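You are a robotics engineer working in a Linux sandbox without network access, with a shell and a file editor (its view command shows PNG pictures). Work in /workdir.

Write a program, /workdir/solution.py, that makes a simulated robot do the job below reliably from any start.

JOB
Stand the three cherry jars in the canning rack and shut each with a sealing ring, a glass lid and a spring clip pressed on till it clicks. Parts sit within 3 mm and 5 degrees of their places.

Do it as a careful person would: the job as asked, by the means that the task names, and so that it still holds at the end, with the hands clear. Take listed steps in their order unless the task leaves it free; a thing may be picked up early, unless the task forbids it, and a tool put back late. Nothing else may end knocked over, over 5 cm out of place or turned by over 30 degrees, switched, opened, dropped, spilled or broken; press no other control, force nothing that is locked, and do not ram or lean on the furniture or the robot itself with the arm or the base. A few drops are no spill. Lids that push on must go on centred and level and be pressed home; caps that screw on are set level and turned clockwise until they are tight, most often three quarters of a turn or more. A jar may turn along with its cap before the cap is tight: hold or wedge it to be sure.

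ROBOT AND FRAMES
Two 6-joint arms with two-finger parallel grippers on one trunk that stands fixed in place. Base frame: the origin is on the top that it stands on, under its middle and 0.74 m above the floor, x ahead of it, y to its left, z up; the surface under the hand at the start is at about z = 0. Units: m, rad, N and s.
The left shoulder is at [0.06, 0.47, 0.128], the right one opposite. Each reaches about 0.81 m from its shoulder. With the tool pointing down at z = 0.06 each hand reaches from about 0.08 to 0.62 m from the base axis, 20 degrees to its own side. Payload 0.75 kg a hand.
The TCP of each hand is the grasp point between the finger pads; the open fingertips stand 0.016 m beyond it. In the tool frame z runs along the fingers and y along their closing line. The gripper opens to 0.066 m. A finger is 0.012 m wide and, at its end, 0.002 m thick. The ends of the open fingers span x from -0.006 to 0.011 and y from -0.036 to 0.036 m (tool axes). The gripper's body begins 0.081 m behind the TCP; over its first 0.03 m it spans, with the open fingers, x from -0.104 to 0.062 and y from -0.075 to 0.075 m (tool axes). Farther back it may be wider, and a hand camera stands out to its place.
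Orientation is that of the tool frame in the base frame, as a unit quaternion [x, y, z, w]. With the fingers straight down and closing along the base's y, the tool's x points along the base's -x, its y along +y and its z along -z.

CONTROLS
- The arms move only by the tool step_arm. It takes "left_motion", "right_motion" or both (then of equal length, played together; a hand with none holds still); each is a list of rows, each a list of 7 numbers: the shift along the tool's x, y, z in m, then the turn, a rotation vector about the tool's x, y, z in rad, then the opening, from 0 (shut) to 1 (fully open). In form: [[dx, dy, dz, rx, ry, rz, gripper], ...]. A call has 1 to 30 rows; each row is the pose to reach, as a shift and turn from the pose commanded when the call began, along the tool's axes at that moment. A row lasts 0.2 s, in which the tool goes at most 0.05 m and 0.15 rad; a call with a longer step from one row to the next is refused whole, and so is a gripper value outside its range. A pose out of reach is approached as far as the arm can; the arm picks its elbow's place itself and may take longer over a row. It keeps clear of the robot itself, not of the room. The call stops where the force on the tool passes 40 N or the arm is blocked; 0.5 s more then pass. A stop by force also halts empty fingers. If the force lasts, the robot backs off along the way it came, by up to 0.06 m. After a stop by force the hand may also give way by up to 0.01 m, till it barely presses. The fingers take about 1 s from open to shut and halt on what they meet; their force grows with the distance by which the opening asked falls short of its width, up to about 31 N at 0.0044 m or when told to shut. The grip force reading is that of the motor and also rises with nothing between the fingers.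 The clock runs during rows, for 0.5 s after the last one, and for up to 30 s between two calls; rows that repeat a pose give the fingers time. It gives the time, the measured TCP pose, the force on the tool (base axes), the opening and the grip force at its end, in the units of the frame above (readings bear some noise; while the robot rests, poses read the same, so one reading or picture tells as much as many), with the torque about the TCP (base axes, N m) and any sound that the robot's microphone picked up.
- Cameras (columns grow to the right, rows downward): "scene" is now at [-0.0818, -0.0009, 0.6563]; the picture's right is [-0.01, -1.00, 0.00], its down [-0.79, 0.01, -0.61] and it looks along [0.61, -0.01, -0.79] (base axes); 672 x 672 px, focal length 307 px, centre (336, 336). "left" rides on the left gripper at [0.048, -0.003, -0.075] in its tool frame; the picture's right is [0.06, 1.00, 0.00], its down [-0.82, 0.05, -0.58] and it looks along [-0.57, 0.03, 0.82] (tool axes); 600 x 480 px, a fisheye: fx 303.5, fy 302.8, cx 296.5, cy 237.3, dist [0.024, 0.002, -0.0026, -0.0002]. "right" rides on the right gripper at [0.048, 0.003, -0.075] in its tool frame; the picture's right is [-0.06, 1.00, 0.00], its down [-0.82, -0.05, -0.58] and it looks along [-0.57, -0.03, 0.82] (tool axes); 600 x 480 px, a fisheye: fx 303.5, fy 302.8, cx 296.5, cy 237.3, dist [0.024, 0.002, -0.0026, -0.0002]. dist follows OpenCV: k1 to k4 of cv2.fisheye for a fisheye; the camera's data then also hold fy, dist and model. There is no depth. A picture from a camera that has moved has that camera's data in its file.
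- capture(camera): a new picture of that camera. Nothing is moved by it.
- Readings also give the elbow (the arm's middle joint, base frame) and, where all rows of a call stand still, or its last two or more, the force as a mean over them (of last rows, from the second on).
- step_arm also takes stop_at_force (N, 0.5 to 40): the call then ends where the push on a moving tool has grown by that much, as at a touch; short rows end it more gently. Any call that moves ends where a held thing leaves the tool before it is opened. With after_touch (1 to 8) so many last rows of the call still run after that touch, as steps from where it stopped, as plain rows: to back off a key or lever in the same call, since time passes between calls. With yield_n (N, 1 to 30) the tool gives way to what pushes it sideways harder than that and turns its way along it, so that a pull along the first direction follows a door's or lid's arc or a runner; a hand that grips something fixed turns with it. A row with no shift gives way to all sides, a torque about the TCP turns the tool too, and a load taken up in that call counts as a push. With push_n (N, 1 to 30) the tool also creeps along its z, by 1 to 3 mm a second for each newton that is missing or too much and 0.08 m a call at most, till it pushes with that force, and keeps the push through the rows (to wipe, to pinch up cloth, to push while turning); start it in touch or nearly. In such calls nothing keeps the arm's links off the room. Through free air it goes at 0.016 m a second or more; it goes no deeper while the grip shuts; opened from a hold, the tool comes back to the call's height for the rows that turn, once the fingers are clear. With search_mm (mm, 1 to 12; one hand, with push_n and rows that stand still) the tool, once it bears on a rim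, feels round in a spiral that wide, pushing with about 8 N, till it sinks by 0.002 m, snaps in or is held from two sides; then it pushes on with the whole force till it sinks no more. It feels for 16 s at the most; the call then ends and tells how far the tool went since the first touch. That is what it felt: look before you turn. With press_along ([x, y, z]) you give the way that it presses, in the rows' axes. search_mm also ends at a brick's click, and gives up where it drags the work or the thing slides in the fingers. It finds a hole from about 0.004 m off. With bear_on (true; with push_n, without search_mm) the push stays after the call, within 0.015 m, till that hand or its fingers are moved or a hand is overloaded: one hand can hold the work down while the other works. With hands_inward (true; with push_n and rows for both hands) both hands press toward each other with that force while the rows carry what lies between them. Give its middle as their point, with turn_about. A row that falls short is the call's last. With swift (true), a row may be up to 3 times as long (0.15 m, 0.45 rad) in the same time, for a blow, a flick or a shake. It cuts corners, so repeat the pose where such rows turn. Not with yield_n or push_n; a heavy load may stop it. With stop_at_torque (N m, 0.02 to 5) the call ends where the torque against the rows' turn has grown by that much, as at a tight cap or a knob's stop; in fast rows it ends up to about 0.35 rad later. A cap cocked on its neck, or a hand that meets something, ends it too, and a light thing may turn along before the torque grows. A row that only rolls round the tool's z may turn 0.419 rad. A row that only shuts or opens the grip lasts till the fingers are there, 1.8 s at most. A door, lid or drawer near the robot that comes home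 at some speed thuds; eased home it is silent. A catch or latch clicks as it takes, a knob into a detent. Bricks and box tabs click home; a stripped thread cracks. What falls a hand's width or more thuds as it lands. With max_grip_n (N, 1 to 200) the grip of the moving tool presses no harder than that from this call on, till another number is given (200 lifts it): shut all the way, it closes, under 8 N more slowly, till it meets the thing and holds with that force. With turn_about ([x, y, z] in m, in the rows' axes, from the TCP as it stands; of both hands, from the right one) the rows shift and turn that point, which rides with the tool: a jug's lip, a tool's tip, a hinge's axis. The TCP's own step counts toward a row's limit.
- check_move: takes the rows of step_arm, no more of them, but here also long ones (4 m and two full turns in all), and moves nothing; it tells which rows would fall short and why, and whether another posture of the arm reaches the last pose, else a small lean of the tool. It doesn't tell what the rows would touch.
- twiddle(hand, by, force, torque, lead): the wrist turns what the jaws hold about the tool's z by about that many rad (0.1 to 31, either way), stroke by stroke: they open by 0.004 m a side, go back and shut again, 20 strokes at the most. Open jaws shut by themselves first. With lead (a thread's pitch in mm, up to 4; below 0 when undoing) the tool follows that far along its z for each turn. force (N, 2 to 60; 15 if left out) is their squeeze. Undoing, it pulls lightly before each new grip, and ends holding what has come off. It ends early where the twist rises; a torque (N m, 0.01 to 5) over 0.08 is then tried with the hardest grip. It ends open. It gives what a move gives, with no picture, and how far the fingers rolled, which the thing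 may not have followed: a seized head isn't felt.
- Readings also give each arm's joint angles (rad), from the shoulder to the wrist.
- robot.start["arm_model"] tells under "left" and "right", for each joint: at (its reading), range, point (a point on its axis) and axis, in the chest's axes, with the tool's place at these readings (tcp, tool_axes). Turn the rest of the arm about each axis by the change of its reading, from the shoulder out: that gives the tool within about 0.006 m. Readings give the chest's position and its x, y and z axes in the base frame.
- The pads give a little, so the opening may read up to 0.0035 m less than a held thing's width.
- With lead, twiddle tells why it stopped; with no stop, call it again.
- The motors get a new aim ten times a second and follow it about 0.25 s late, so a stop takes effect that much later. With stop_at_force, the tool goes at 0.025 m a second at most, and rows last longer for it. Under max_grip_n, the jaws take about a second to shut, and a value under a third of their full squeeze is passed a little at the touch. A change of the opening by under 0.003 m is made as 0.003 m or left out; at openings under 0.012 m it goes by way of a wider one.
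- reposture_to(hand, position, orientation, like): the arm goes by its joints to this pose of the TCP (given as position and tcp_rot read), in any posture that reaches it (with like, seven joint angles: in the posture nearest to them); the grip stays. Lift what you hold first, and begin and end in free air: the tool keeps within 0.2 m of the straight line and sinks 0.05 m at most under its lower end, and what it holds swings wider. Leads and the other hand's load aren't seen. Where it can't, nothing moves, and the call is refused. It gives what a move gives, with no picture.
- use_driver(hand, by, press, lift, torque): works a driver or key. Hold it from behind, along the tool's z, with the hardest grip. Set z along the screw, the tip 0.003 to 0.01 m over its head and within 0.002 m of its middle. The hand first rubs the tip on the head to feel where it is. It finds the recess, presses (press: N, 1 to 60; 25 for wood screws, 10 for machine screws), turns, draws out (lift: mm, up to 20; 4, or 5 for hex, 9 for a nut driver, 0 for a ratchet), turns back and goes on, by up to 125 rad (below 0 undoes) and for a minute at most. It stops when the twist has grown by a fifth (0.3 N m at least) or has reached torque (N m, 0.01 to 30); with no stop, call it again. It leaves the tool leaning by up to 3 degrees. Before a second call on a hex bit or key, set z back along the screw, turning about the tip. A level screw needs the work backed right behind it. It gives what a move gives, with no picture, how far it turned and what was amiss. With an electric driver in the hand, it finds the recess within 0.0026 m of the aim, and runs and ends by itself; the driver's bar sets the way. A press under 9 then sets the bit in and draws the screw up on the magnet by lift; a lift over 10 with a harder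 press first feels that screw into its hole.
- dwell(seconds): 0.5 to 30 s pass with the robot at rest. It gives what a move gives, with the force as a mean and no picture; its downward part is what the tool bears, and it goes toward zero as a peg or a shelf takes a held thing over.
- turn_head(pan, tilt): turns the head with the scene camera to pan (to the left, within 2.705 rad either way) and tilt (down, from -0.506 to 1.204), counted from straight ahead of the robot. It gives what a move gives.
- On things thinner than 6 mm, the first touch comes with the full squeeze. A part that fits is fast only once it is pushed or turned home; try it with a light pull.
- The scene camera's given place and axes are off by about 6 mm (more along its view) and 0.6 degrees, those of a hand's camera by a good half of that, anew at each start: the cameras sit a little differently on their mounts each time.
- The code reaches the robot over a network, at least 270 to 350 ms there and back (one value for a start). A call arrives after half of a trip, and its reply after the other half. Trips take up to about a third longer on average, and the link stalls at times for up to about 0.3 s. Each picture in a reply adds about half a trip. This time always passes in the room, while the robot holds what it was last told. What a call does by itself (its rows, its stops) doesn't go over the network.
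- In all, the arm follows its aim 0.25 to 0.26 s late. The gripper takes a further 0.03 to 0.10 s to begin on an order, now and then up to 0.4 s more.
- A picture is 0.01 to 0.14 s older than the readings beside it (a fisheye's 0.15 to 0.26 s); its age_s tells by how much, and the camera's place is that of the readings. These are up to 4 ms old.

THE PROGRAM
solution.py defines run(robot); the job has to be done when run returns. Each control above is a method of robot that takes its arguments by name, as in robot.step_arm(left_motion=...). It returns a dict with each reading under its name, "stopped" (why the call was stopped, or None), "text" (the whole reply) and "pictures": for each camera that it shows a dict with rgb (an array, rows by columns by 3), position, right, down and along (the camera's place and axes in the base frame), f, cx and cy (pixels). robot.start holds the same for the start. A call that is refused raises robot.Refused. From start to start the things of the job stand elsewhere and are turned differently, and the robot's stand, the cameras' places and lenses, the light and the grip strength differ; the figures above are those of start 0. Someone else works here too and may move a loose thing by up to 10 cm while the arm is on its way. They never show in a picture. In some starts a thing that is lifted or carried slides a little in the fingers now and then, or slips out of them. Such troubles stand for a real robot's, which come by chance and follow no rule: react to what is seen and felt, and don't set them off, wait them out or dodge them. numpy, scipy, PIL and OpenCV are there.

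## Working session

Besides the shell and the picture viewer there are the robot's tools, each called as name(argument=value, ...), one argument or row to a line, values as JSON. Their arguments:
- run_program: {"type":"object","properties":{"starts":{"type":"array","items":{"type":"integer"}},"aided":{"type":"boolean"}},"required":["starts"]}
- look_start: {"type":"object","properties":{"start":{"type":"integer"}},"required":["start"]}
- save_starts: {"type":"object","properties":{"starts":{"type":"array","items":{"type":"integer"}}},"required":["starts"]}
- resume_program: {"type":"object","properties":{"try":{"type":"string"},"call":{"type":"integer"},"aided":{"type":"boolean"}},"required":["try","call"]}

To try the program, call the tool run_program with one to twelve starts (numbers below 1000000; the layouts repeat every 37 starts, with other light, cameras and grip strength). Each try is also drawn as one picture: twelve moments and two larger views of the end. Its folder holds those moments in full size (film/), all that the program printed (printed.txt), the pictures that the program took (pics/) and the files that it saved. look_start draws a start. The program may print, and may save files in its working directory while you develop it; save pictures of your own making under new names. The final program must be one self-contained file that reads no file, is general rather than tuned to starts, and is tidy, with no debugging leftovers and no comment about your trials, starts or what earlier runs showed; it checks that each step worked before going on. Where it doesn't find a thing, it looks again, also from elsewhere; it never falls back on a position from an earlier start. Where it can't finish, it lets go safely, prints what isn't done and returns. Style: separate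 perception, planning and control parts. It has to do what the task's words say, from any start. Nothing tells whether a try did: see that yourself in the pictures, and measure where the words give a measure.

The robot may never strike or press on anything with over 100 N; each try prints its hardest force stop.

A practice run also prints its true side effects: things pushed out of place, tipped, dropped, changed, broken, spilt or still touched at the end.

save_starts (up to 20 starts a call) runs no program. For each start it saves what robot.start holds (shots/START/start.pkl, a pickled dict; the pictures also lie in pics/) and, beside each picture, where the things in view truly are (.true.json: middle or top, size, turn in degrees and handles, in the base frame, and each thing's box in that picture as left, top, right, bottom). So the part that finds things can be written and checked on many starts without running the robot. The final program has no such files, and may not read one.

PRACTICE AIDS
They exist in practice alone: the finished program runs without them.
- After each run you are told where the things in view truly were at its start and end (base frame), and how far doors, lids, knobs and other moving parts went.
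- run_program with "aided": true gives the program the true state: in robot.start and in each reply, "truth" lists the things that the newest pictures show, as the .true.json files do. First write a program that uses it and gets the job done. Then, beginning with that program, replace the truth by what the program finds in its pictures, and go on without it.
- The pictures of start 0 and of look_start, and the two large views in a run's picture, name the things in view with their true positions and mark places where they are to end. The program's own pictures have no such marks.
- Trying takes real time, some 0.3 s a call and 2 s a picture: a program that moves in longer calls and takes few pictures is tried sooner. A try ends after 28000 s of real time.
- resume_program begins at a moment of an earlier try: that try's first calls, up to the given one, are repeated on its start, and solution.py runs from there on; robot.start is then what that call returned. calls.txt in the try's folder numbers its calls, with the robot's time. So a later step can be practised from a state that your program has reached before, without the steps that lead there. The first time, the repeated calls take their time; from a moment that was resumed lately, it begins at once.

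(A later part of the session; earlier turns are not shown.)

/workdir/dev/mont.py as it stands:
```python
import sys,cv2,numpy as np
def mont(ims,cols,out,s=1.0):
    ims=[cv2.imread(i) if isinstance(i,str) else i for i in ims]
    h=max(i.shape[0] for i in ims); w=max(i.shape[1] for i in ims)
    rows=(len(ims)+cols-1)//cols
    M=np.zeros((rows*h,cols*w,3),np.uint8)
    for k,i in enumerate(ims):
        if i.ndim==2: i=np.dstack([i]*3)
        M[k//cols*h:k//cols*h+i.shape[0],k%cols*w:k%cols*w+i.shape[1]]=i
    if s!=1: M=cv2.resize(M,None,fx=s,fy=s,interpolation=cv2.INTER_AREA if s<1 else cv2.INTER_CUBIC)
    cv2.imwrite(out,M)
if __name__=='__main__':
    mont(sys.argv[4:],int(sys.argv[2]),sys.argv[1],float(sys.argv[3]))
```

```bash
cd /workdir && cat dev/src/90_job* dev/h2.py dev/lib2.py dev/mk2.sh
```

```text
class Job:
    """Puts the parts in their places one by one, and checks each."""

    MOST_MOVES = 8
    # From how high a part is lowered on to its seat, and how high above it the fingers let go.
    ENTRY = {"jar": 0.028, "ring": 0.008, "lid": 0.014, "clip": 0.032}
    DROP = {"jar": -0.0005, "ring": 0.0005, "lid": 0.0005, "clip": 0.0025}
    # How far off its seat a part may be measured: sideways, in height and in tilt.
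    LIMITS = {"jar": (0.003, 0.003, rad(4)), "ring": (0.0015, 0.0018, rad(3)),
              "lid": (0.002, 0.002, rad(3.5)), "clip": (0.0022, 0.005, rad(8))}
    PRESSES = (14, 20, 25, 29, 32, 35)

    def __init__(self, robot):
        self.cell = Workcell(robot)
        self.world = self.cell.world
        self.scout = Scout(self.cell)
        self.clicked = set()

    def do(self):
        for arm in self.cell.arms.values():
            arm.take_over()
        self.scout.explore()
        for step, kind in enumerate(SEATS):
            shoulder = self.cell.arms["left" if kind in ("jar", "clip") else "right"].nominal.shoulder
            for cup in np.argsort(-norm(apply(self.world.rack, CUPS) - shoulder, axis=1)):
                if len(self.world.stacks[cup]) == step:
                    self.fit_part(kind, cup)

    def fit_part(self, kind, cup):
        """Bring a part to its seat, trying again after whatever goes wrong."""
        thing = None
        for _ in range(self.MOST_MOVES):
            try:
                thing = thing if thing in self.world.loose else self.choose(kind)
                move, views = self.prepare(thing, cup)
                arm = self.cell.free_arm(move.side)
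                self.pick(arm, thing, move, views)
                if not move.final:
                    self.set_down(arm, move.goal)
                elif self.seat(arm, cup, move) and (kind != "clip" or self.press(cup)):
                    return
            except Trouble as trouble:
                print(f"{kind} for cup {cup + 1}: {trouble}")
                self.let_go()

    def choose(self, kind):
        """The loose thing of a kind that is easiest to pick up."""
        def price(thing):
            picks = Handling(self.cell.models, self.cell.obstacles(thing), kind).picks(thing)
            return min((cost for cost, _ in picks.values()), default=9.0) - thing.score

        return min((thing for thing in self.world.loose if thing.kind == kind), key=price, default=None) \
            or self.scout.search(kind)

    def plan(self, thing, cup):
        seatings = plan_seatings(self.cell.models, self.world, self.cell.fixtures, thing.kind, cup, thing)
        return Handling(self.cell.models, self.cell.obstacles(thing), thing.kind).plan(thing, seatings)

    def prepare(self, thing, cup):
        """Measure a thing and plan its next move."""
        views = self.scout.inspect(thing, self.plan(thing, cup).side or self.cell.nearest_side(thing.position))
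        if views is None:
            self.world.loose.remove(thing)
            self.scout.search(thing.kind, thing.position)
            raise Trouble("it was not where it had been seen")
        move = self.plan(thing, cup)
        if move.side is None:
            raise Trouble("there is no way to get it to its seat")
        return move, views

    def pick(self, arm, thing, move, views):
        grasp, up, headroom = move.grasp, thing.up, HEADROOM[thing.kind]
        spin = inv(thing.frame) @ move.source
        arm.grip(grasp.opening)
        self.cell.go(arm, arm.model.joints(shifted(move.source @ grasp.tool, headroom * up)))
        views = views + [self.cell.look(arm, thing.position)]
        align_views(views, self.world.rack)
        seen = place(thing, views, 0.001)
        score, share = likeness(look_of(seen), seen.frame, views[-1])
        if share > 0.3 and score < 0.4 * thing.score:
            raise Trouble("it has moved")
        thing.frame = seen.frame @ spin
        goal = thing.frame @ grasp.tool
        arm.settle(shifted(goal, headroom * up), TIP)
        if arm.lower(goal, TIP, up) > 0.004:
            raise Trouble("the fingers don't get down round it")
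        arm.trim(goal, TIP)
        hold = inv(arm.tool) @ thing.frame
        arm.grip(0.0, grasp.force)
        if abs(arm.width - grasp.width) > 0.003:
            arm.grip(grasp.opening)
            raise Trouble("the fingers did not close on it as they should")
        self.world.loose.remove(thing)
        arm.take(Load(thing, grasp, centred(hold, grasp)))
        arm.shift(headroom * unit(up + Z))
        self.check_hold(arm)

    def check_hold(self, arm, view=None):
        """Make sure that the thing is still held, and see how it sits in the fingers now."""
        load = arm.load
        if not arm.holding:
            raise Trouble("it has slipped out of the fingers")
        if view is not None:
            seen = place_held(Thing(load.thing.kind, arm.tool @ load.hold), view, arm.tool)
            if seen.score > self.scout.LIKELY[seen.kind]:
                load.hold = inv(arm.tool) @ seen.frame

    def carry(self, arm, goal, height):
        """Bring the held thing above a goal, keeping to the pose that it is to have there."""
        self.cell.go(arm, arm.model.joints(shifted(goal, height * Z) @ inv(arm.load.hold)))

    def set_down(self, arm, goal):
        """Lay the held thing on the table."""
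        kind = arm.load.thing.kind
        self.carry(arm, goal, HEADROOM[kind])
        self.check_hold(arm, self.cell.look(arm, goal[:3, 3]))
        tool, point = goal @ inv(arm.load.hold), arm.load.hold[:3, 3]
        arm.settle(shifted(tool, 0.012 * Z), point)
        arm.lower(tool, point)
        self.release(arm)

    def release(self, arm):
        """Open the fingers and lift them clear; the thing counts as loose where it was let go."""
        load = arm.load
        load.thing.frame = arm.tool @ load.hold
        self.world.loose.append(load.thing)
        arm.take(None)
        arm.grip(load.grasp.opening)
        arm.shift(HEADROOM[load.thing.kind] * Z)

    def seat(self, arm, cup, move):
        """Put the held part on its seat; tells whether it is seen to sit there."""
        load = arm.load
        thing, kind = load.thing, load.thing.kind
        spin = inv(self.world.seat(kind, cup)) @ move.goal
        spin = flat_pose(0, 0, 0, bearing(spin[:, 0]))
        for _ in range(3):
            self.carry(arm, self.world.seat(kind, cup) @ spin, HEADROOM[kind])
            if not self.aim(arm, cup):
                continue
            tool, point = self.world.seat(kind, cup) @ spin @ inv(load.hold), load.hold[:3, 3]
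            arm.settle(shifted(tool, self.ENTRY[kind] * Z), point)
            if kind == "clip":
                arm.lower(shifted(tool, 0.008 * Z), point)
                arm.trim(tool, point)
            left = arm.lower(shifted(tool, self.DROP[kind] * Z), point)
            self.check_hold(arm)
            if left < 0.004:
                self.release(arm)
                return self.check_seat(arm, thing, cup)
            arm.shift((HEADROOM[kind] - left) * Z)
        raise Trouble("it does not go down on to its seat")

    def aim(self, arm, cup):
        """Above a seat, see where rack and held part are; tells whether the seat is still below."""
        load, helper = arm.load, self.cell.other(arm)
        seat = self.world.seat(load.thing.kind, cup)[:3, 3]
        views = []
        if load.thing.kind == "clip":
            held = arm.tool @ load.hold
            views.append(self.cell.look_at(helper, held[:3, 3] - 0.015 * Z, 0.19, slant=0.85, along=held[:3, 0]))
        views.append(self.cell.look(arm, seat))
        if all(view.rack is None for view in views):
            self.scout.find_rack(helper)
        align_views(views, self.world.rack)
        self.check_hold(arm, views[0])
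        self.cell.park(helper)
        return norm(self.world.seat(load.thing.kind, cup)[:3, 3] - seat) < 0.006

    def check_seat(self, arm, thing, cup):
        """Look whether a part that was let go sits as it should, and if so count it as placed."""
        views = [self.cell.look(arm, thing.position)]
        for _ in range(2):
            views.append(self.cell.look_at(arm, apply(thing.frame, look_of(thing).marks[:, 0].mean(0)), 0.17, views))
            align_views(views, self.world.rack)
            seen = place(thing, views, 0.002, 9)
            off = inv(self.world.seat(thing.kind, cup)) @ seen.frame
            errors = norm(off[:2, 3]), abs(off[2, 3]), angle_between(off[:3, 2], Z)
            if seen.score > self.scout.LIKELY[thing.kind]:
                thing.frame = seen.frame
                if np.less(errors, self.LIMITS[thing.kind]).all():
                    self.world.loose.remove(thing)
                    self.world.stacks[cup][thing.kind] = inv(self.world.rack) @ seen.frame
                    return True
        return False

    def press(self, cup):
        """Press the clip down with shut fingers, harder and harder till it clicks."""
        clip = self.world.part("clip", cup)
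        side, tool = plan_press(self.cell.models, self.cell.obstacles(), clip)
        arm = self.cell.free_arm(side)
        arm.grip(0.0, 10)
        self.cell.go(arm, arm.model.joints(shifted(tool, 0.03 * Z)))
        before = self.world.rack
        self.cell.look(arm, clip.position)
        tool = self.world.rack @ inv(before) @ tool
        arm.settle(shifted(tool, 0.008 * Z), TIP)
        arm.heard.clear()
        arm.lower(shifted(tool, -0.002 * Z), TIP)
        try:
            for force in self.PRESSES:
                if "snap" not in arm.heard:
                    arm.press(force)
        except Trouble as trouble:
            print(f"clip on cup {cup + 1}: {trouble}")
        arm.shift(0.03 * Z)
        if "snap" in arm.heard:
            self.clicked.add(cup)
            return True
        del self.world.stacks[cup]["clip"]
        self.world.loose.append(clip)
        return False

    def let_go(self):
        """Set down what is still held, and lift the hands clear."""
        for arm in self.cell.arms.values():
            if arm.load is not None and arm.holding:
                self.set_aside(arm)
            elif arm.load is not None:
                thing = arm.load.thing
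                thing.frame = pose(apply(arm.tool, TIP) * (1, 1, 0)) @ LOOKS[thing.kind].rest
                self.world.loose.append(thing)
                arm.take(None)
            if self.cell.planner(arm).clearance(arm.q)[0] < 0.01:
                arm.shift(0.04 * Z)

    def set_aside(self, arm):
        load = arm.load
        handling = Handling(self.cell.models, self.cell.obstacles(), load.thing.kind)
        stages = np.concatenate([stage @ about_z(SYMMETRY[load.thing.kind]) for stage in handling.stages()])
        for _, goal in handling.landings([(arm.side, load.grasp)], stages).values():
            self.set_down(arm, goal)

    def undone(self):
        missing = [f"no {kind} on cup {cup + 1}" for cup, stack in enumerate(self.world.stacks)
                   for kind in SEATS if kind not in stack]
        return missing + [f"the clip on cup {cup + 1} has not clicked" for cup, stack in enumerate(self.world.stacks)
                          if "clip" in stack and cup not in self.clicked]


def run(robot):
    job = Job(robot)
    for step in (job.do, job.let_go, job.cell.overview):
        try:
            step()
        except (Trouble, robot.Refused) as trouble:
            print(f"Gave up: {trouble}")
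    undone = job.undone()
    print("Not done: " + "; ".join(undone) if undone else "All three jars are in the rack and shut.")
# ---- dev harness 2
import pickle, time, traceback, sys, functools
np.set_printoptions(precision=1,suppress=True,linewidth=200)
deg=np.degrees
KIND={'open cherry jar':'jar','sealing ring':'ring','glass lid':'lid','spring clip':'clip'}
CENTRE={'clip':-.0065*Z,'lid':.0095*Z,'jar':.0425*Z,'ring':.0045*X+.0015*Z}
class Spy:
    def __init__(s,robot):
        s._r=robot; s.start=robot.start; s.Refused=robot.Refused; s.log=[]; s.truth=robot.start.get('truth') or []; s.n=0; s.clock=0; s.rack=None; s.last={}
    def __getattr__(s,k):
        if k.startswith('__'): raise AttributeError(k)
        def call(**kw):
            d=getattr(s._r,k)(**kw); s.n+=1; s.clock=d.get('clock',s.clock)
            if k=='capture':
                s.truth=d.get('truth') or []
                for t in s.truth:
                    if t['name']=='canning rack': s.rack=t
            else:
                s.log.append((s.n,k,kw,{a:b for a,b in d.items() if a not in('truth','pictures','text')}))
                if d.get('heard') or d.get('stopped'): T('!!',k,d.get('heard'),d.get('stopped'))
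            return d
        return call
TR=open('trace.txt','w');VIEWS=[];EVENTS=[];JOB=None
def T(*a): print('%4d %4.0fs'%(SPY.n,SPY.clock),*a,file=TR,flush=True)
def mm(v): return (np.asarray(v)*1e3).round(1)
def gauge():
    if SPY.rack is None or 'rack' not in JOB.world.furniture: return 0*X
    return (JOB.world.rack[:3,3]-SPY.rack['centre'])*[1,1,0]
def versus(thing,truth=None):
    c=apply(thing.frame,CENTRE[thing.kind]);C=[t for t in (truth or SPY.truth) if KIND.get(t['name'])==thing.kind]
    s='at %s tilt %.0f'%(mm(c).round(),deg(np.arccos(min(1,thing.up[2]))))
    if not C: return s
    t=min(C,key=lambda t:norm(c-t['centre']));return s+' err %s T(tilt %d z %s)'%(mm(c-t['centre']-gauge()),t['tilt'],mm(t['foot_top_z']))
def wrap_method(cls,name,after=None,before=None):
    f=getattr(cls,name)
    @functools.wraps(f)
    def g(*a,**k):
        if before: before(*a,**k)
        r=f(*a,**k)
        if after: after(r,*a,**k)
        return r
    setattr(cls,name,g)
def stack(): return [f.name for f in traceback.extract_stack() if f.name not in('g','<lambda>','stack','keep_view','look','look_at','<listcomp>')][-3:]
def keep_view(v,side,arm=None):
    v.n=SPY.n;loads={a.side:(a.load.thing.kind,a.tool@a.load.hold,a.tool) for a in JOB.cell.arms.values() if a.load}
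    VIEWS.append(dict(n=SPY.n,side=side,tag=stack(),truth=SPY.truth,view={k:x for k,x in vars(v).items() if k not in('rgb','clear','fields')},
        q=arm and arm.q,width=arm and arm.width,loads=loads,rack=JOB.world.furniture.get('rack'),loose=[(t.kind,t.frame) for t in JOB.world.loose],stacks=[dict(s) for s in JOB.world.stacks]))
wrap_method(Arm,'look',lambda v,arm:keep_view(v,arm.side,arm))
wrap_method(Workcell,'overview',lambda v,c:keep_view(v,'scene'))
def after_look(v,cell,arm,target):
    VIEWS[-1].update(target=target,seen_rack=v.rack)
    if norm((target-cell.world.rack[:3,3])[:2])<RACK_RADIUS+.03:
        T('   rack',arm.side[0],stack()[-1],'none' if v.rack is None else '%s yaw %.1f'%(mm(v.rack[:3,3]),deg(bearing(v.rack[:,0]))))
wrap_method(Workcell,'look',after_look)
wrap_method(Calibration,'add',lambda r,c,side,*a:T('cal',side,'%.2f'%r) if r>.5 or len(c.sightings)%7==0 else 0)
def after_explore(r,s):
    allt={}
    for v in VIEWS:
        for t in v['truth']: allt[t['name'],tuple(t['centre'])]=t
    T('gauge',mm(gauge()),{k:mm(f[:2,3]).round() for k,f in s.world.furniture.items()})
    for th in s.world.loose: T('  found',th.kind,'%.2f'%th.score,versus(th,list(allt.values())))
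wrap_method(Scout,'explore',after_explore)
wrap_method(Scout,'inspect',lambda r,s,th,side:T('inspect',th.kind,side[0],r and len(r),'%.2f'%th.score,versus(th)))
wrap_method(Scout,'search',before=lambda s,kind,near=None:T('SEARCH',kind,near is not None and mm(near)))
wrap_method(Scout,'find_rack',before=lambda s,arm:T('FIND RACK'))
def lean(F,g): return deg(angle_between((F@g.tool)[:3,2],-Z))
wrap_method(Job,'fit_part',before=lambda j,k,c:T('=====',k,'cup',c))
wrap_method(Job,'pick',lambda r,j,arm,th,m,v:T('picked w %.1f'%(arm.width*1e3),'hold',mm(arm.load.hold[:3,3]-inv(m.grasp.tool)[:3,3])),
    before=lambda j,arm,th,m,v:T('move',m.side,m.grasp.use,'final' if m.final else 'stage %s'%mm(m.goal[:2,3]),'cost %.2f lean %.0f/%.0f'%(m.cost,lean(m.source,m.grasp),lean(m.goal,m.grasp))))
wrap_method(Arm,'settle',lambda r,a,*x:T('   settle',mm(r)))
wrap_method(Arm,'lower',lambda r,a,goal,point,*x:T('   lower',mm(a.miss(goal,point))))
wrap_method(Arm,'grip',lambda r,a,w,*x:T('   shut w %.1f'%(a.width*1e3)) if w==0 else 0)
wrap_method(Arm,'press',lambda r,a,f:T('   press',f,'tip',mm(apply(a.tool,TIP)),a.reply[a.side+'_wrist_force']))
_ph=place_held
def place_held(th,view,tool):
    r=_ph(th,view,tool);d=inv(tool)@r.frame@inv(th.frame)@tool
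    T('   held %.2f'%r.score,'shift',mm(apply(d,TIP)-TIP),'rot',deg(to_rotvec(d)).round(1),versus(r,[v for v in VIEWS if v['n']==view.n][0]['truth']));return r
def after_seat(r,j,arm,th,cup):
    off=inv(j.world.seat(th.kind,cup))@th.frame
    T('SEATED' if r else 'NOT SEATED',th.kind,'%.2f'%rating(look_of(th),th.frame,[LASTV[-1]]),'off',mm(off[:3,3]),versus(th))
LASTV=[];wrap_method(Arm,'look',lambda v,arm:LASTV.__setitem__(slice(None),[v]))
wrap_method(Job,'check_seat',after_seat)
wrap_method(Job,'press',lambda r,j,cup:T('CLICK' if r else 'NO CLICK'))
wrap_method(Job,'__init__',lambda r,j,robot:globals().__setitem__('JOB',j))
def on_trouble(self,*a): Exception.__init__(self,*a);T('TROUBLE',*a,stack()[:2])
Trouble.__init__=on_trouble
class _P(pickle.Pickler):
    def reducer_override(s,o):
        if isinstance(o,type) and globals().get(o.__name__) is o and o.__module__==__name__: return (eval,('__import__("sys")._cls["%s"]'%o.__name__,))
        if isinstance(o,Spy): return (dict,())
        return NotImplemented
sys._cls=globals()
def checkpoint(name):
    with open(f'ck_{name}.pkl','wb') as f: _P(f).dump((SPY.n,JOB))
wrap_method(Job,'fit_part',before=lambda j,k,c:checkpoint('%s%d_%d'%(k,c,SPY.n)))
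_run=run
def run(robot):
    global SPY
    SPY=Spy(robot); t=time.time()
    try: (globals().get('experiment') or _run)(SPY)
    except Exception: traceback.print_exc(file=sys.stdout);traceback.print_exc(file=TR)
    finally:
        pickle.dump(dict(log=SPY.log,views=VIEWS),open('log.pkl','wb'))
        T('calls',SPY.n,'pics',len(VIEWS),'real',round(time.time()-t),'cpu',round(time.process_time()))
import sys,pickle,glob,json
sys.path.insert(0,'/workdir/dev')
exec(''.join(open(f).read() for f in sorted(glob.glob('/workdir/dev/src/*.py'))))
from mont import mont
np.set_printoptions(precision=1,suppress=True,linewidth=200)
deg=np.degrees;sys._cls=globals()
KIND={'open cherry jar':'jar','sealing ring':'ring','glass lid':'lid','spring clip':'clip'}
CENTRE={'clip':-.0065*Z,'lid':.0095*Z,'jar':.0425*Z,'ring':.0045*X+.0015*Z}
def mm(v): return (np.asarray(v)*1e3).round(1)
def folder(run): return glob.glob(f'/workdir/runs/{run}*')[0] if not run.startswith('/') else run
class Run:
    def __init__(s,run):
        s.dir=folder(run);d=pickle.load(open(s.dir+'/log.pkl','rb'));s.log={e[0]:e for e in d['log']};s.views={v['n']:v for v in d['views']}
    def job(s,k=-1): return pickle.load(open(sorted(glob.glob(s.dir+'/ck_*'),key=lambda f:int(f.split('_')[-1][:-4]))[k],'rb'))[1]
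    def view(s,n):
        v=s.views[n];w=View.__new__(View);vars(w).update(v['view']);w.rgb=cv2.imread('%s/pics/%03d_%s.png'%(s.dir,n,v['side']))[...,::-1].astype(np.float32)
        w.fields={};w.clear=np.ones(w.rgb.shape[:2],np.float32);w.rack=v.get('seen_rack');w.n=n
        if w.tool is not None: hide_hand(w,v['width'])
        return w
def hide_hand(view,width):
    fingers = np.r_[finger_points(width), [(-0.06, y, -0.06) for y in (-0.08, 0.08)]]
    for side in (-1, 1): view.hide(apply(view.tool, fingers[fingers[:, 1] * side >= 0]))
    view.clear[view.clear.shape[0] * 5 // 6:] = 0.0
def bgr(v): return np.ascontiguousarray(np.clip(v.rgb,0,255).astype(np.uint8)[...,::-1])
def crop(v,p,half=100,s=2,draw=None,gain=1,label=None):
    c=v.project(np.array(p)); M=np.array([[s,0,-s*(c[0]-half)],[0,s,-s*(c[1]-half)]])
    im=cv2.warpAffine(np.clip(bgr(v)*float(gain),0,255).astype(np.uint8),M,(int(2*half*s),int(2*half*s)),flags=cv2.INTER_CUBIC)
    for pts,col in (draw or []):
        px=v.project(pts).reshape(-1,2)@M[:,:2].T+M[:,2]
        for x in px:
            if np.all(np.abs(x)<5000): cv2.circle(im,tuple(np.rint(x*8).astype(int).tolist()),6,col,-1,cv2.LINE_AA,3)
    if label: cv2.putText(im,label,(2,12),0,.45,(0,255,255))
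    return im
def marks(th,w,col=(255,0,255)): return (shown_marks(look_of(th),th.frame,w)[0],col)
def calls(R,a,b,side):
    arm=R.job().cell.arms[side];arm.heard=[];last=None
    for n in range(a,b+1):
        if n not in R.log: continue
        _,k,kw,rep=R.log[n];arm._read(rep);rows=kw.get(side+'_motion')
        print(n,k[:4],rows and len(rows),'tip',mm(apply(arm.tool,TIP)),'dq',mm(arm.q-last) if last is not None else arm.q.round(2).tolist(),'F',rep[side+'_wrist_force'],'w',mm(arm.width),rows and mm(rows[-1][:3]));last=arm.q
#!/bin/sh
cd /workdir && cat dev/src/*.py dev/h2.py $1 > solution.py && python3 -m py_compile solution.py
```

```bash
cd /workdir && ls runs | tail -8 && ls runs/027_start0 | head -40 && cat runs/027_start0/trace.txt | cut -c1-190 | head -330
```

```text
025_start36
025_start5
025_start7
025_start8
026_start20
026_start9
027_start0
028_start0
calls.txt
ck_jar0_168.pkl
ck_jar1_97.pkl
ck_jar2_132.pkl
ck_lid0_509.pkl
ck_lid1_611.pkl
ck_lid2_398.pkl
ck_ring0_286.pkl
ck_ring1_363.pkl
ck_ring2_210.pkl
film
film.png
log.pkl
pics
printed.txt
solution.py
trace.txt
  28   69s cal left 0.28
  53  141s cal right 0.28
  65  160s    rack r after_look [379.9  43.8  -0.5] yaw 37.9
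  85  192s    rack l after_look [380.1  43.5   0.1] yaw 38.0
  97  212s gauge [ 1.1  0.5 -0. ] {'rack': array([380.,  44.]), 'ring board': array([ 396., -246.]), 'clip board': array([388., 345.]), 'pot': array([632., 511.]), 'leaflet': array([562.,  4
  97  212s   found jar 0.42 at [148. 328.  42.] tilt 0 err [-0.6 -0.1  0.5] T(tilt 0 z [ 0. 85.])
  97  212s   found jar 0.40 at [296. 381.  42.] tilt 0 err [-0.5  1.1  0.5] T(tilt 0 z [ 0. 85.])
  97  212s   found jar 0.32 at [161. 166.  42.] tilt 0 err [-1.3  0.   0.5] T(tilt 0 z [ 0. 85.])
  97  212s   found ring 0.79 at [ 349. -158.   22.] tilt 0 err [-0.4  0.5 -0. ] T(tilt 0 z [20. 23.])
  97  212s   found ring 0.77 at [ 352. -248.   22.] tilt 1 err [0.4 0.6 0.1] T(tilt 0 z [20. 23.])
  97  212s   found ring 0.77 at [ 354. -338.   22.] tilt 1 err [ 0.8  0.6 -0.5] T(tilt 0 z [20. 23.])
  97  212s   found lid 0.57 at [ 217. -439.    9.] tilt 1 err [ 0.2 -0.3 -1.1] T(tilt 0 z [ 0. 19.])
  97  212s   found lid 0.56 at [ 562. -271.    9.] tilt 3 err [ 0.3  0.9 -1. ] T(tilt 0 z [ 0. 19.])
  97  212s   found lid 0.49 at [ 199. -282.    8.] tilt 3 err [ 0.  -0.5 -2.1] T(tilt 0 z [ 0. 19.])
  97  212s   found clip 0.47 at [323. 216.  12.] tilt 8 err [-0.8  0.5 -0.1] T(tilt 91 z [-1. 24.])
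  97  212s   found clip 0.46 at [318. 491.  12.] tilt 12 err [-1.   0.3  0.9] T(tilt 99 z [-2. 24.])
  97  212s   found clip 0.46 at [401. 526.   8.] tilt 2 err [-1.   0.4  0.8] T(tilt 90 z [ 0. 14.])
  97  212s ===== jar cup 1
 103  251s inspect jar l 2 0.53 at [147. 328.  42.] tilt 0 err [-0.9 -0.3  0.5] T(tilt 0 z [ 0. 85.])
 103  251s move left any final cost 0.03 lean 12/12
 110  262s    settle [ 0.3 -0.1 -0.7]
 111  266s    lower [ 0.1 -0.2 -0.1]
 112  268s    shut w 53.9
 113  270s picked w 53.9 hold [ 0.2  0.  -0.1]
 116  276s    rack l after_look [379.5  43.6   0.4] yaw 38.0
 116  276s    held 0.34 shift [ 1.1  0.  -1.4] rot [ 0.1  1.3 -0.1] at [356. -12.  92.] tilt 2 err [-1.2  1.2  0.4] T(tilt 0 z [ 49. 134.])
 124  290s    settle [0.1 0.6 1.9]
 125  293s    lower [-0.6  0.4  1. ]
 129  298s    rack l after_look [379.8  43.7   0.5] yaw 38.0
 132  305s    rack l after_look [379.8  43.7   0.1] yaw 38.0
 132  305s SEATED jar 0.46 off [-0.3  0.2  0.7] at [356. -14.  53.] tilt 0 err [-0.4  0.4  1.3] T(tilt 0 z [10. 95.])
 132  305s ===== jar cup 2
 138  317s inspect jar l 2 0.53 at [295. 380.  42.] tilt 0 err [-0.6  0.2  0.5] T(tilt 0 z [ 0. 85.])
 138  317s move left any final cost 0.03 lean 12/12
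 146  331s    settle [ 0.3  0.1 -1. ]
 147  334s    lower [ 0.3  0.1 -0.4]
 148  336s    shut w 54.0
 149  339s picked w 54.0 hold [ 0.2  0.  -0.5]
 152  344s    rack l after_look [379.9  43.7   0.2] yaw 38.0
 152  344s    held 0.26 shift [ 2.   0.3 -1.9] rot [-0.2  2.   0. ] at [438.  55.  93.] tilt 2 err [-2.5  2.   1.6] T(tilt 0 z [ 49. 134.])
 159  357s    settle [-0.4 -0.1  1.3]
 161  362s    lower [-0.8  1.   1.7]
 165  367s    rack l after_look [380.4  43.    0.3] yaw 38.0
 168  375s    rack l after_look [379.8  43.7   0.1] yaw 38.0
 168  375s SEATED jar 0.47 off [0.3 0.1 1.3] at [441.  52.  54.] tilt 0 err [-0.6  0.7  1.9] T(tilt 0 z [10. 95.])
 168  375s ===== jar cup 0
 174  386s inspect jar l 2 0.48 at [161. 166.  42.] tilt 0 err [-0.9 -0.1  0.5] T(tilt 0 z [ 0. 85.])
 174  386s move left any final cost 0.00 lean 0/0
 184  405s    settle [ 1.  -0.  -1.2]
 185  409s    lower [ 1.8 -0.  -1.1]
 191  417s    shut w 53.8
 192  420s picked w 53.8 hold [ 0.3  0.  -1.4]
 195  424s    rack l after_look [380.   43.8   0.3] yaw 38.0
 195  424s    held 0.49 shift [ 2.4 -0.1 -1.6] rot [-0.5  1.8  0.2] at [342.  95.  93.] tilt 2 err [1.1 0.4 1.2] T(tilt 1 z [ 49. 134.])
 201  434s    settle [-0.3 -0.8 -0.9]
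 203  438s    lower [3.1 0.8 2.4]
 207  444s    rack l after_look [380.3  43.9   0.2] yaw 38.0
 210  448s    rack l after_look [380.1  43.6   0.6] yaw 38.0
 210  448s SEATED jar 0.49 off [ 0.6 -0.9  1.6] at [343.  92.  55.] tilt 1 err [-0.6 -0.4  2.7] T(tilt 0 z [10. 95.])
 210  448s ===== ring cup 2
 217  467s inspect ring r 2 0.82 at [ 349. -158.   22.] tilt 1 err [-0.5  0.2 -0.1] T(tilt 0 z [20. 23.])
 217  467s move right any final cost 0.48 lean 32/31
 223  480s    settle [ 0.1 -0.3 -0.1]
 224  482s    lower [-0.1 -0.2  0.3]
 225  484s    shut w 9.4
 226  486s picked w 9.0 hold [-0.3  0.   0.2]
 229  493s    rack r after_look [380.   43.6  -0.2] yaw 37.9
 229  493s    held 0.80 shift [ 0.3 -0.1 -0.9] rot [-0.4 -1.6  0. ] at [443.  50. 122.] tilt 1 err [-0.6  0.6  0.5] T(tilt 0 z [121. 124.])
 237  507s    settle [ 0.4  0.5 -0.6]
 239  510s    lower [1.2 3.  3.4]
 243  515s    rack r after_look [380.1  43.7  -0. ] yaw 37.9
 246  521s    rack r after_look [380.1  43.8  -0. ] yaw 37.9
 249  528s    rack r after_look [380.   43.8   0.6] yaw 38.0
 249  528s NOT SEATED ring 0.71 off [2.7 1.7 1.6] at [442.  51.  96.] tilt 3 err [-0.1 -0.1  0.8] T(tilt 4 z [92. 99.])
 252  534s    rack r after_look [379.8  43.7  -0.2] yaw 37.9
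 255  538s    rack r after_look [380.3  43.8   0.1] yaw 38.0
 255  538s inspect ring r 2 0.81 at [442.  51.  95.] tilt 3 err [-0.1  0.1  0.3] T(tilt 4 z [92. 99.])
 256  545s move left any final cost 0.58 lean 25/22
 260  553s    rack l after_look [379.7  43.3   0.1] yaw 37.9
 262  557s    settle [ 0.1  0.1 -1.5]
 263  560s    lower [ 0.8  0.8 -1.3]
 265  563s    shut w 9.2
 266  565s picked w 9.0 hold [-0.9  0.  -1.3]
 269  569s    rack l after_look none
 269  569s FIND RACK
 273  579s    rack r after_look [380.   43.8   0.2] yaw 37.9
 273  579s    held 0.76 shift [ 0.5 -0.3 -0.3] rot [ 0.6 -0.5  0.6] at [442.  48. 116.] tilt 1 err [-0.9 -0.3  0.6] T(tilt 0 z [114. 117.])
 277  592s    settle [ 0.  -0.  -3.5]
 279  595s    lower [ 0.5 -0.6  1.5]
 283  600s    rack l after_look [379.8  43.2   0.1] yaw 38.1
 286  607s    rack l after_look [379.8  43.5   0.3] yaw 37.9
 286  607s SEATED ring 0.77 off [ 0.9 -0.5 -0. ] at [444.  48.  94.] tilt 1 err [ 0.   0.5 -0.2] T(tilt 0 z [92. 95.])
 286  607s ===== ring cup 0
 293  624s inspect ring r 2 0.81 at [ 351. -248.   22.] tilt 1 err [ 0.5  0.4 -0. ] T(tilt 0 z [20. 23.])
 293  624s move right any final cost 0.35 lean 23/22
 303  643s    settle [-0.4 -0.2 -2.2]
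 304  646s    lower [-1.4 -0.1  0.8]
 307  650s    shut w 9.1
 308  652s picked w 9.1 hold [-0.2  0.   0.1]
 312  664s    rack r after_look [380.   43.6   0.3] yaw 37.9
 312  664s    held 0.81 shift [-0.1 -0.   0.3] rot [0.3 0.2 0.7] at [339.  90. 117.] tilt 1 err [-0.4  0.3  0.4] T(tilt 1 z [116. 119.])
 318  674s    settle [ 1.  -0.5  1.3]
 320  678s    lower [2.4 2.1 2.2]
 324  683s    rack r after_look [379.8  43.7   0.3] yaw 37.9
 327  688s    rack r after_look none
 330  694s    rack r after_look [379.9  44.1  -0.3] yaw 38.1
 330  694s NOT SEATED ring 0.74 off [3.  0.3 1.7] at [341.  92.  95.] tilt 3 err [-1.1 -0.3  0.2] T(tilt 4 z [92. 99.])
 334  706s    rack l after_look [380.   43.8   0.1] yaw 38.0
 337  714s    rack l after_look [380.3  43.8   0.2] yaw 38.0
 337  714s inspect ring l 2 0.80 at [341.  92.  96.] tilt 3 err [-1.1 -0.1  1.1] T(tilt 4 z [92. 99.])
 337  714s move left any final cost 0.32 lean 3/0
 342  728s    rack l after_look [380.1  43.8   0.4] yaw 37.9
 347  737s    settle [ 0.2 -0.1  0.6]
 348  740s    lower [ 1.8 -0.3 -0.8]
 350  742s    shut w 9.1
 351  745s picked w 9.0 hold [-0.1  0.  -0.9]
 354  748s    rack l after_look [379.8  43.8   0.4] yaw 38.0
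 354  748s    held 0.78 shift [-0.3 -0.  -0.9] rot [-0.4 -4.   0.4] at [338.  91. 115.] tilt 4 err [-0.6 -0.1  0.3] T(tilt 2 z [112. 117.])
 355  751s    settle [-0.3 -0.1 -1.5]
 356  752s    lower [ 0.4 -1.4  0.4]
 360  758s    rack l after_look [380.   43.8   0.4] yaw 38.0
 363  762s    rack l after_look [380.   43.4   0.4] yaw 38.0
 363  762s SEATED ring 0.75 off [-0.3 -0.4  0.2] at [338.  90.  94.] tilt 1 err [-1.2  0.3  0. ] T(tilt 0 z [92. 95.])
 363  762s ===== ring cup 1
 371  781s inspect ring r 2 0.81 at [ 354. -338.   22.] tilt 1 err [1.  0.6 0. ] T(tilt 0 z [20. 23.])
 371  781s move right any final cost 0.15 lean 1/0
 380  797s    settle [ 0.  -0.4 -0.4]
 381  799s    lower [0.  0.1 0.1]
 382  801s    shut w 9.1
 383  803s picked w 9.1 hold [0.  0.  0.1]
 386  809s    rack r after_look [379.8  43.5   0.3] yaw 38.0
 386  809s    held 0.77 shift [-0.  -0.1 -0.2] rot [ 0.3 -1.   0.1] at [357. -17. 121.] tilt 1 err [ 0.3 -0.1 -0.1] T(tilt 1 z [119. 123.])
 390  818s    settle [-0.1  0.3 -0.9]
 391  819s    lower [0.3 0.2 0.2]
 395  824s    rack r after_look [380.2  43.5   0.1] yaw 37.9
 398  829s    rack r after_look [379.6  43.8  -0. ] yaw 38.0
 398  829s SEATED ring 0.79 off [ 0.2 -0.   0.4] at [357. -18.  94.] tilt 0 err [-0.3 -0.2 -0.2] T(tilt 0 z [92. 95.])
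 398  829s ===== lid cup 2
 404  841s inspect lid r 2 0.57 at [ 217. -439.    9.] tilt 3 err [ 0.6 -1.1 -1.1] T(tilt 0 z [ 0. 19.])
 404  841s move right any final cost 0.31 lean 29/31
 410  853s    settle [-0.1 -0.2  0.1]
 413  859s    lower [ 1.4  2.9 23.2]
 413  859s TROUBLE the fingers don't get down round it ['fit_part', 'pick']
 415  863s TROUBLE the right arm fell short of its goal ['go', 'travel']
 421  873s inspect lid r 2 0.64 at [ 218. -439.   10.] tilt 1 err [ 0.9 -0.6 -0.3] T(tilt 0 z [ 0. 19.])
 421  873s move right any final cost 0.33 lean 30/31
 431  891s    settle [-0.4 -0.7 -0.7]
 434  896s    lower [ 1.4  1.  12.3]
 434  896s TROUBLE the fingers don't get down round it ['fit_part', 'pick']
 441  911s inspect lid r 2 0.63 at [ 218. -439.   10.] tilt 1 err [ 1.1 -0.4 -0.1] T(tilt 0 z [ 0. 19.])
 441  911s move right any final cost 0.33 lean 30/31
 444  916s TROUBLE the right arm fell short of its goal ['go', 'travel']
 450  926s inspect lid r 2 0.63 at [ 218. -439.    9.] tilt 2 err [ 1.2 -0.7 -0.7] T(tilt 0 z [ 0. 19.])
 450  926s move right any final cost 0.32 lean 29/31
 458  940s    settle [-0.1 -0.1 -0.3]
 461  945s    lower [ 1.9  1.  11.2]
 461  945s TROUBLE the fingers don't get down round it ['fit_part', 'pick']
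 468  959s inspect lid r 2 0.63 at [ 218. -439.   10.] tilt 1 err [ 1.2 -0.5 -0.1] T(tilt 0 z [ 0. 19.])
 468  959s move right any final cost 0.34 lean 31/31
 471  964s TROUBLE the right arm fell short of its goal ['go', 'travel']
 477  975s inspect lid r 2 0.63 at [ 218. -439.    9.] tilt 2 err [ 1.3 -0.9 -0.8] T(tilt 0 z [ 0. 19.])
 477  975s move right any final cost 0.32 lean 29/31
 483  985s    settle [-0.2 -0.2 -1. ]
 486  990s    lower [0.3 1.7 7.8]
 486  990s TROUBLE the fingers don't get down round it ['fit_part', 'pick']
 493 1004s inspect lid r 2 0.62 at [ 217. -439.   10.] tilt 1 err [ 0.8 -0.8  0.1] T(tilt 0 z [ 0. 19.])
 493 1004s move right any final cost 0.33 lean 30/31
 506 1027s    settle [  4.6  -0.8 146.2]
 509 1040s    lower [ 7.5 -0.  29.9]
 509 1040s TROUBLE the fingers don't get down round it ['fit_part', 'pick']
 509 1040s ===== lid cup 0
 511 1045s TROUBLE the right arm fell short of its goal ['go', 'travel']
 517 1055s inspect lid r 2 0.64 at [ 218. -439.   10.] tilt 1 err [ 1.  -0.7 -0.3] T(tilt 0 z [ 0. 19.])
 517 1055s move right any final cost 0.22 lean 30/31
 523 1068s    settle [-0.3 -0.1  0.4]
 525 1072s    lower [ 1.2  1.  10.2]
 525 1072s TROUBLE the fingers don't get down round it ['fit_part', 'pick']
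 532 1085s inspect lid r 2 0.62 at [ 218. -439.   10.] tilt 0 err [ 0.8 -0.8  0.2] T(tilt 0 z [ 0. 19.])
 532 1085s move right any final cost 0.22 lean 31/31
 545 1107s    settle [-1.9 -0.6 32.6]
 548 1115s    lower [-2.4 -0.6 10.7]
 548 1115s TROUBLE the fingers don't get down round it ['fit_part', 'pick']
 555 1128s inspect lid r 2 0.61 at [ 218. -439.   10.] tilt 1 err [ 0.9 -0.6 -0.1] T(tilt 0 z [ 0. 19.])
 555 1128s move right any final cost 0.22 lean 30/31
 568 1153s    settle [  4.4  -2.  119.1]
 571 1165s    lower [ 6.6 -3.9 25.8]
 571 1165s TROUBLE the fingers don't get down round it ['fit_part', 'pick']
 573 1171s TROUBLE the right arm fell short of its goal ['go', 'travel']
 579 1178s inspect lid r 2 0.61 at [ 218. -439.   11.] tilt 0 err [ 1.4 -0.8  0.7] T(tilt 0 z [ 0. 19.])
 579 1178s move right any final cost 0.22 lean 31/31
 584 1190s    settle [0.3 0.2 0.1]
 586 1194s    lower [0.9 0.8 4.3]
 586 1194s TROUBLE the fingers don't get down round it ['fit_part', 'pick']
 593 1208s inspect lid r 2 0.63 at [ 218. -439.   10.] tilt 1 err [ 0.9 -0.6 -0. ] T(tilt 0 z [ 0. 19.])
 593 1208s move right any final cost 0.22 lean 30/31
 606 1230s    settle [  6.8  -1.5 141.3]
 609 1244s    lower [ 9.8 -2.4 29.5]
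 609 1244s TROUBLE the fingers don't get down round it ['fit_part', 'pick']
 611 1248s TROUBLE the right arm fell short of its goal ['go', 'travel']
 611 1248s ===== lid cup 1
 617 1258s inspect lid r 2 0.64 at [ 218. -439.   10.] tilt 1 err [ 0.9 -0.7 -0.1] T(tilt 0 z [ 0. 19.])
 617 1258s move right any final cost 0.03 lean 12/12
 627 1274s    settle [ 1.  -1.  -2.2]
 629 1277s    lower [1.2 0.4 1.7]
 635 1286s    shut w 54.8
 636 1288s picked w 54.5 hold [0.4 0.  5. ]
 639 1294s    rack r after_look [379.7  43.7   0.1] yaw 38.1
 639 1294s    held 0.52 shift [-1.2 -0.1  0.7] rot [ 0.5 -0.1  0.2] at [356. -13. 121.] tilt 1 err [-0.2 -1.   1.1] T(tilt 1 z [110. 130.])
 640 1297s    settle [-0.1 -0.1  0.6]
 641 1299s    lower [-0.5  0.   0.6]
 645 1304s    rack r after_look [380.1  43.6  -0. ] yaw 37.9
 648 1312s    rack r after_look [379.8  43.5   0. ] yaw 38.0
 651 1318s    rack r after_look [380.2  43.5  -0.6] yaw 38.0
 651 1318s NOT SEATED lid 0.46 off [ 1.9 -2.7 -3.4] at [358. -14.  91.] tilt 15 err [ 0.4 -0.9 -4.8] T(tilt 0 z [ 86. 105.])
 654 1323s    rack r after_look [380.1  43.3  -0.3] yaw 37.9
 657 1327s    rack r after_look [379.5  43.2  -0.3] yaw 38.0
 657 1327s inspect lid r 2 0.58 at [357. -15.  91.] tilt 12 err [ 0.1 -0.8 -5.2] T(tilt 0 z [ 86. 105.])
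 657 1327s move right any final cost 0.02 lean 10/12
 661 1335s    rack r after_look [379.8  43.7  -0.2] yaw 38.0
 662 1338s    settle [-0.  -0.   0.2]
 664 1342s    lower [-0.1  0.5  1.3]
 670 1351s    shut w 55.2
 671 1353s picked w 55.1 hold [0.1 0.  3.4]
 674 1358s    rack r after_look [379.8  43.7  -0. ] yaw 38.0
 674 1358s    held 0.43 shift [-0.3  0.3 -3.8] rot [-0.9 -3.9  0.1] at [356. -15. 127.] tilt 4 err [ 0.3  0.1 -2.4] T(tilt 7 z [116. 142.])
 680 1368s    settle [ 0.  -0.3  8.8]
 682 1372s    lower [-0.3 -0.2 -0.2]
 686 1377s    rack r after_look [379.8  43.6   0.1] yaw 38.0
 689 1385s    rack r after_look [379.8  43.5  -0.1] yaw 38.0
 692 1390s    rack r after_look [380.4  43.1  -0.4] yaw 37.9
 692 1390s NOT SEATED lid 0.45 off [ 2.3 -2.9 -3.7] at [358. -15.  91.] tilt 16 err [ 0.6 -0.1 -4.9] T(tilt 0 z [ 86. 105.])
 695 1396s    rack r after_look [380.1  43.7  -0.3] yaw 37.9
 698 1400s    rack r after_look [379.6  43.5  -0.4] yaw 38.0
 698 1400s inspect lid r 2 0.55 at [358. -15.  93.] tilt 13 err [ 1.2 -0.8 -2.8] T(tilt 0 z [ 86. 105.])
 698 1400s move right any final cost 0.09 lean 10/12
 702 1409s    rack r after_look [379.9  43.4  -0.4] yaw 38.0
 708 1420s    settle [0.  0.1 3.5]
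 711 1426s    lower [-0.   1.6  1.6]
 714 1430s    shut w 55.4
 715 1433s picked w 55.4 hold [0.4 0.  3. ]
 718 1437s    rack r after_look [379.7  43.8  -0.1] yaw 38.0
 718 1437s    held 0.51 shift [-0.3  0.4  0.1] rot [ 0.6 -0.5  0.5] at [357. -14. 121.] tilt 1 err [ 0.3  0.2 -6.8] T(tilt 5 z [115. 141.])
 719 1440s    settle [0.2 0.1 2.9]
 721 1444s    lower [0.4 0.3 1.6]
 725 1448s    rack r after_look [379.9  43.8   0.2] yaw 38.0
 728 1456s    rack r after_look [379.8  43.7  -0.2] yaw 38.0
 731 1462s    rack r after_look [380.2  43.5  -0.2] yaw 38.0
 731 1462s NOT SEATED lid 0.42 off [-1.7 -6.  -4.5] at [358. -17.  90.] tilt 21 err [ 1.  -2.2 -6. ] T(tilt 0 z [ 86. 105.])
 734 1468s    rack r after_look [380.   43.4  -0.4] yaw 37.9
 737 1472s    rack r after_look [380.   44.5   0.1] yaw 38.0
 737 1472s inspect lid r 2 0.53 at [358. -15.  94.] tilt 12 err [ 0.9 -1.5 -2.1] T(tilt 0 z [ 86. 105.])
 737 1472s move right any final cost 0.04 lean 9/12
 741 1480s    rack r after_look [379.9  43.5  -0.1] yaw 37.9
 741 1480s TROUBLE it has moved ['fit_part', 'pick']
 744 1485s    rack r after_look [379.7  44.1   0.1] yaw 37.9
 747 1490s    rack r after_look [380.3  43.6  -0. ] yaw 38.0
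 747 1490s inspect lid r 2 0.54 at [358. -16.  90.] tilt 23 err [ 1.2 -2.  -6. ] T(tilt 0 z [ 86. 105.])
 747 1490s move right any final cost 0.11 lean 9/22
 751 1498s    rack r after_look [380.1  43.9  -0.3] yaw 37.9
 751 1498s TROUBLE it has moved ['fit_part', 'pick']
 754 1503s    rack r after_look [379.8  43.6  -0.2] yaw 38.0
 757 1508s    rack r after_look [380.   43.7  -0.2] yaw 37.9
 757 1508s inspect lid r 2 0.53 at [358. -16.  90.] tilt 23 err [ 1.3 -1.9 -6.1] T(tilt 0 z [ 86. 105.])
 757 1508s move right any final cost 0.10 lean 9/22
 761 1517s    rack r after_look [380.   43.7  -0.8] yaw 37.9
 766 1526s    settle [ 0.3 -0.2  7.9]
 768 1530s    lower [-0.9  1.1  3.8]
 768 1530s TROUBLE the fingers don't get down round it ['fit_part', 'pick']
 772 1538s    rack r after_look [379.8  43.6  -0.1] yaw 38.0
 775 1543s    rack r after_look [380.2  43.3  -0.1] yaw 38.0
 775 1543s inspect lid r 2 0.59 at [358. -14.  88.] tilt 7 err [-0.4 -0.8 -7.8] T(tilt 0 z [ 86. 105.])
 775 1543s move right any final cost 0.05 lean 7/12
 779 1553s    rack r after_look [380.1  43.4   0. ] yaw 38.0
 786 1565s    settle [ 1.2  0.7 22.3]
 788 1570s    lower [ 0.5 -1.4  3.2]
 794 1579s    shut w 54.6
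 795 1581s picked w 54.6 hold [ 1.5  0.  11.9]
 798 1585s    rack r after_look [380.   43.7   0. ] yaw 38.0
 798 1585s    held 0.52 shift [ 0.2  0.1 -7.3] rot [-0.6 -6.5 -0.3] at [358. -14. 128.] tilt 6 err [-0.5 -0.2  0. ] T(tilt 6 z [115. 140.])
 805 1598s    settle [ 0.  -0.5 18.3]
 807 1602s    lower [0.7 0.5 6.2]
 811 1607s    rack r after_look [379.7  43.5   0.2] yaw 38.1
 811 1607s    held 0.49 shift [ 0.1 -0.1 -0.6] rot [-0.5  0.2 -0.3] at [357. -14. 131.] tilt 0 err [ 0.2 -0.4  1.2] T(tilt 2 z [120. 141.])
 818 1619s    settle [-0.3  0.1 18.1]
 821 1625s    lower [0.3 1.2 4.4]
 825 1630s    rack r after_look [379.8  43.5   0. ] yaw 38.0
 825 1630s    held 0.51 shift [0.  0.2 0.3] rot [ 0.6 -0.5  0.4] at [356. -14. 129.] tilt 1 err [ 0.2 -0.4  0.1] T(tilt 1 z [118. 139.])
 828 1636s    settle [-0.2 -0.2 -0. ]
 830 1640s    lower [0.5 0.6 4.7]
 831 1642s TROUBLE it does not go down on to its seat ['fit_part', 'seat']
 834 1646s    held 0.50 shift [-0.3 -0.2 -0. ] rot [-0.8  1.4  0.4] at [199. -62.  37.] tilt 2 err [ 0.3 -0.7  0.2] T(tilt 3 z [26. 48.])
 836 1651s    settle [-0.1  0.3  0.7]
 838 1654s    lower [ 0.1 -0.5  0.9]
 846 1668s inspect lid r 2 0.56 at [200. -61.  10.] tilt 2 err [-0.  -1.3 -0. ] T(tilt 0 z [ 0. 19.])
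 846 1668s move right any final cost 0.02 lean 10/12
 856 1687s    settle [-0.4 -0.4  4.3]
 858 1691s    lower [-1.8  0.4  2.3]
 861 1695s    shut w 55.0
 862 1698s picked w 55.0 hold [0.7 0.  3.9]
 865 1702s    rack r after_look [379.9  43.9   0.2] yaw 38.0
 865 1702s    held 0.54 shift [-0.4  0.1 -1. ] rot [-0.6 -5.8  0. ] at [359. -17. 126.] tilt 5 err [-1.  -0.6  0.7] T(tilt 5 z [113. 137.])
 871 1713s    settle [-0.7  0.6 13. ]
 873 1717s    lower [-0.4 -0.6  1.7]
 877 1722s    rack r after_look [380.   43.5   0. ] yaw 37.9
 880 1729s    rack r after_look [379.6  43.4  -0.1] yaw 38.0
 883 1735s    rack r after_look [380.3  43.2  -0.5] yaw 38.0
 883 1735s NOT SEATED lid 0.43 off [ 2.4 -2.4 -3.1] at [358. -15.  92.] tilt 14 err [ 0.6 -0.1 -4.4] T(tilt 0 z [ 86. 105.])
 887 1747s calls 887 pics 159 real 1731 cpu 132
```

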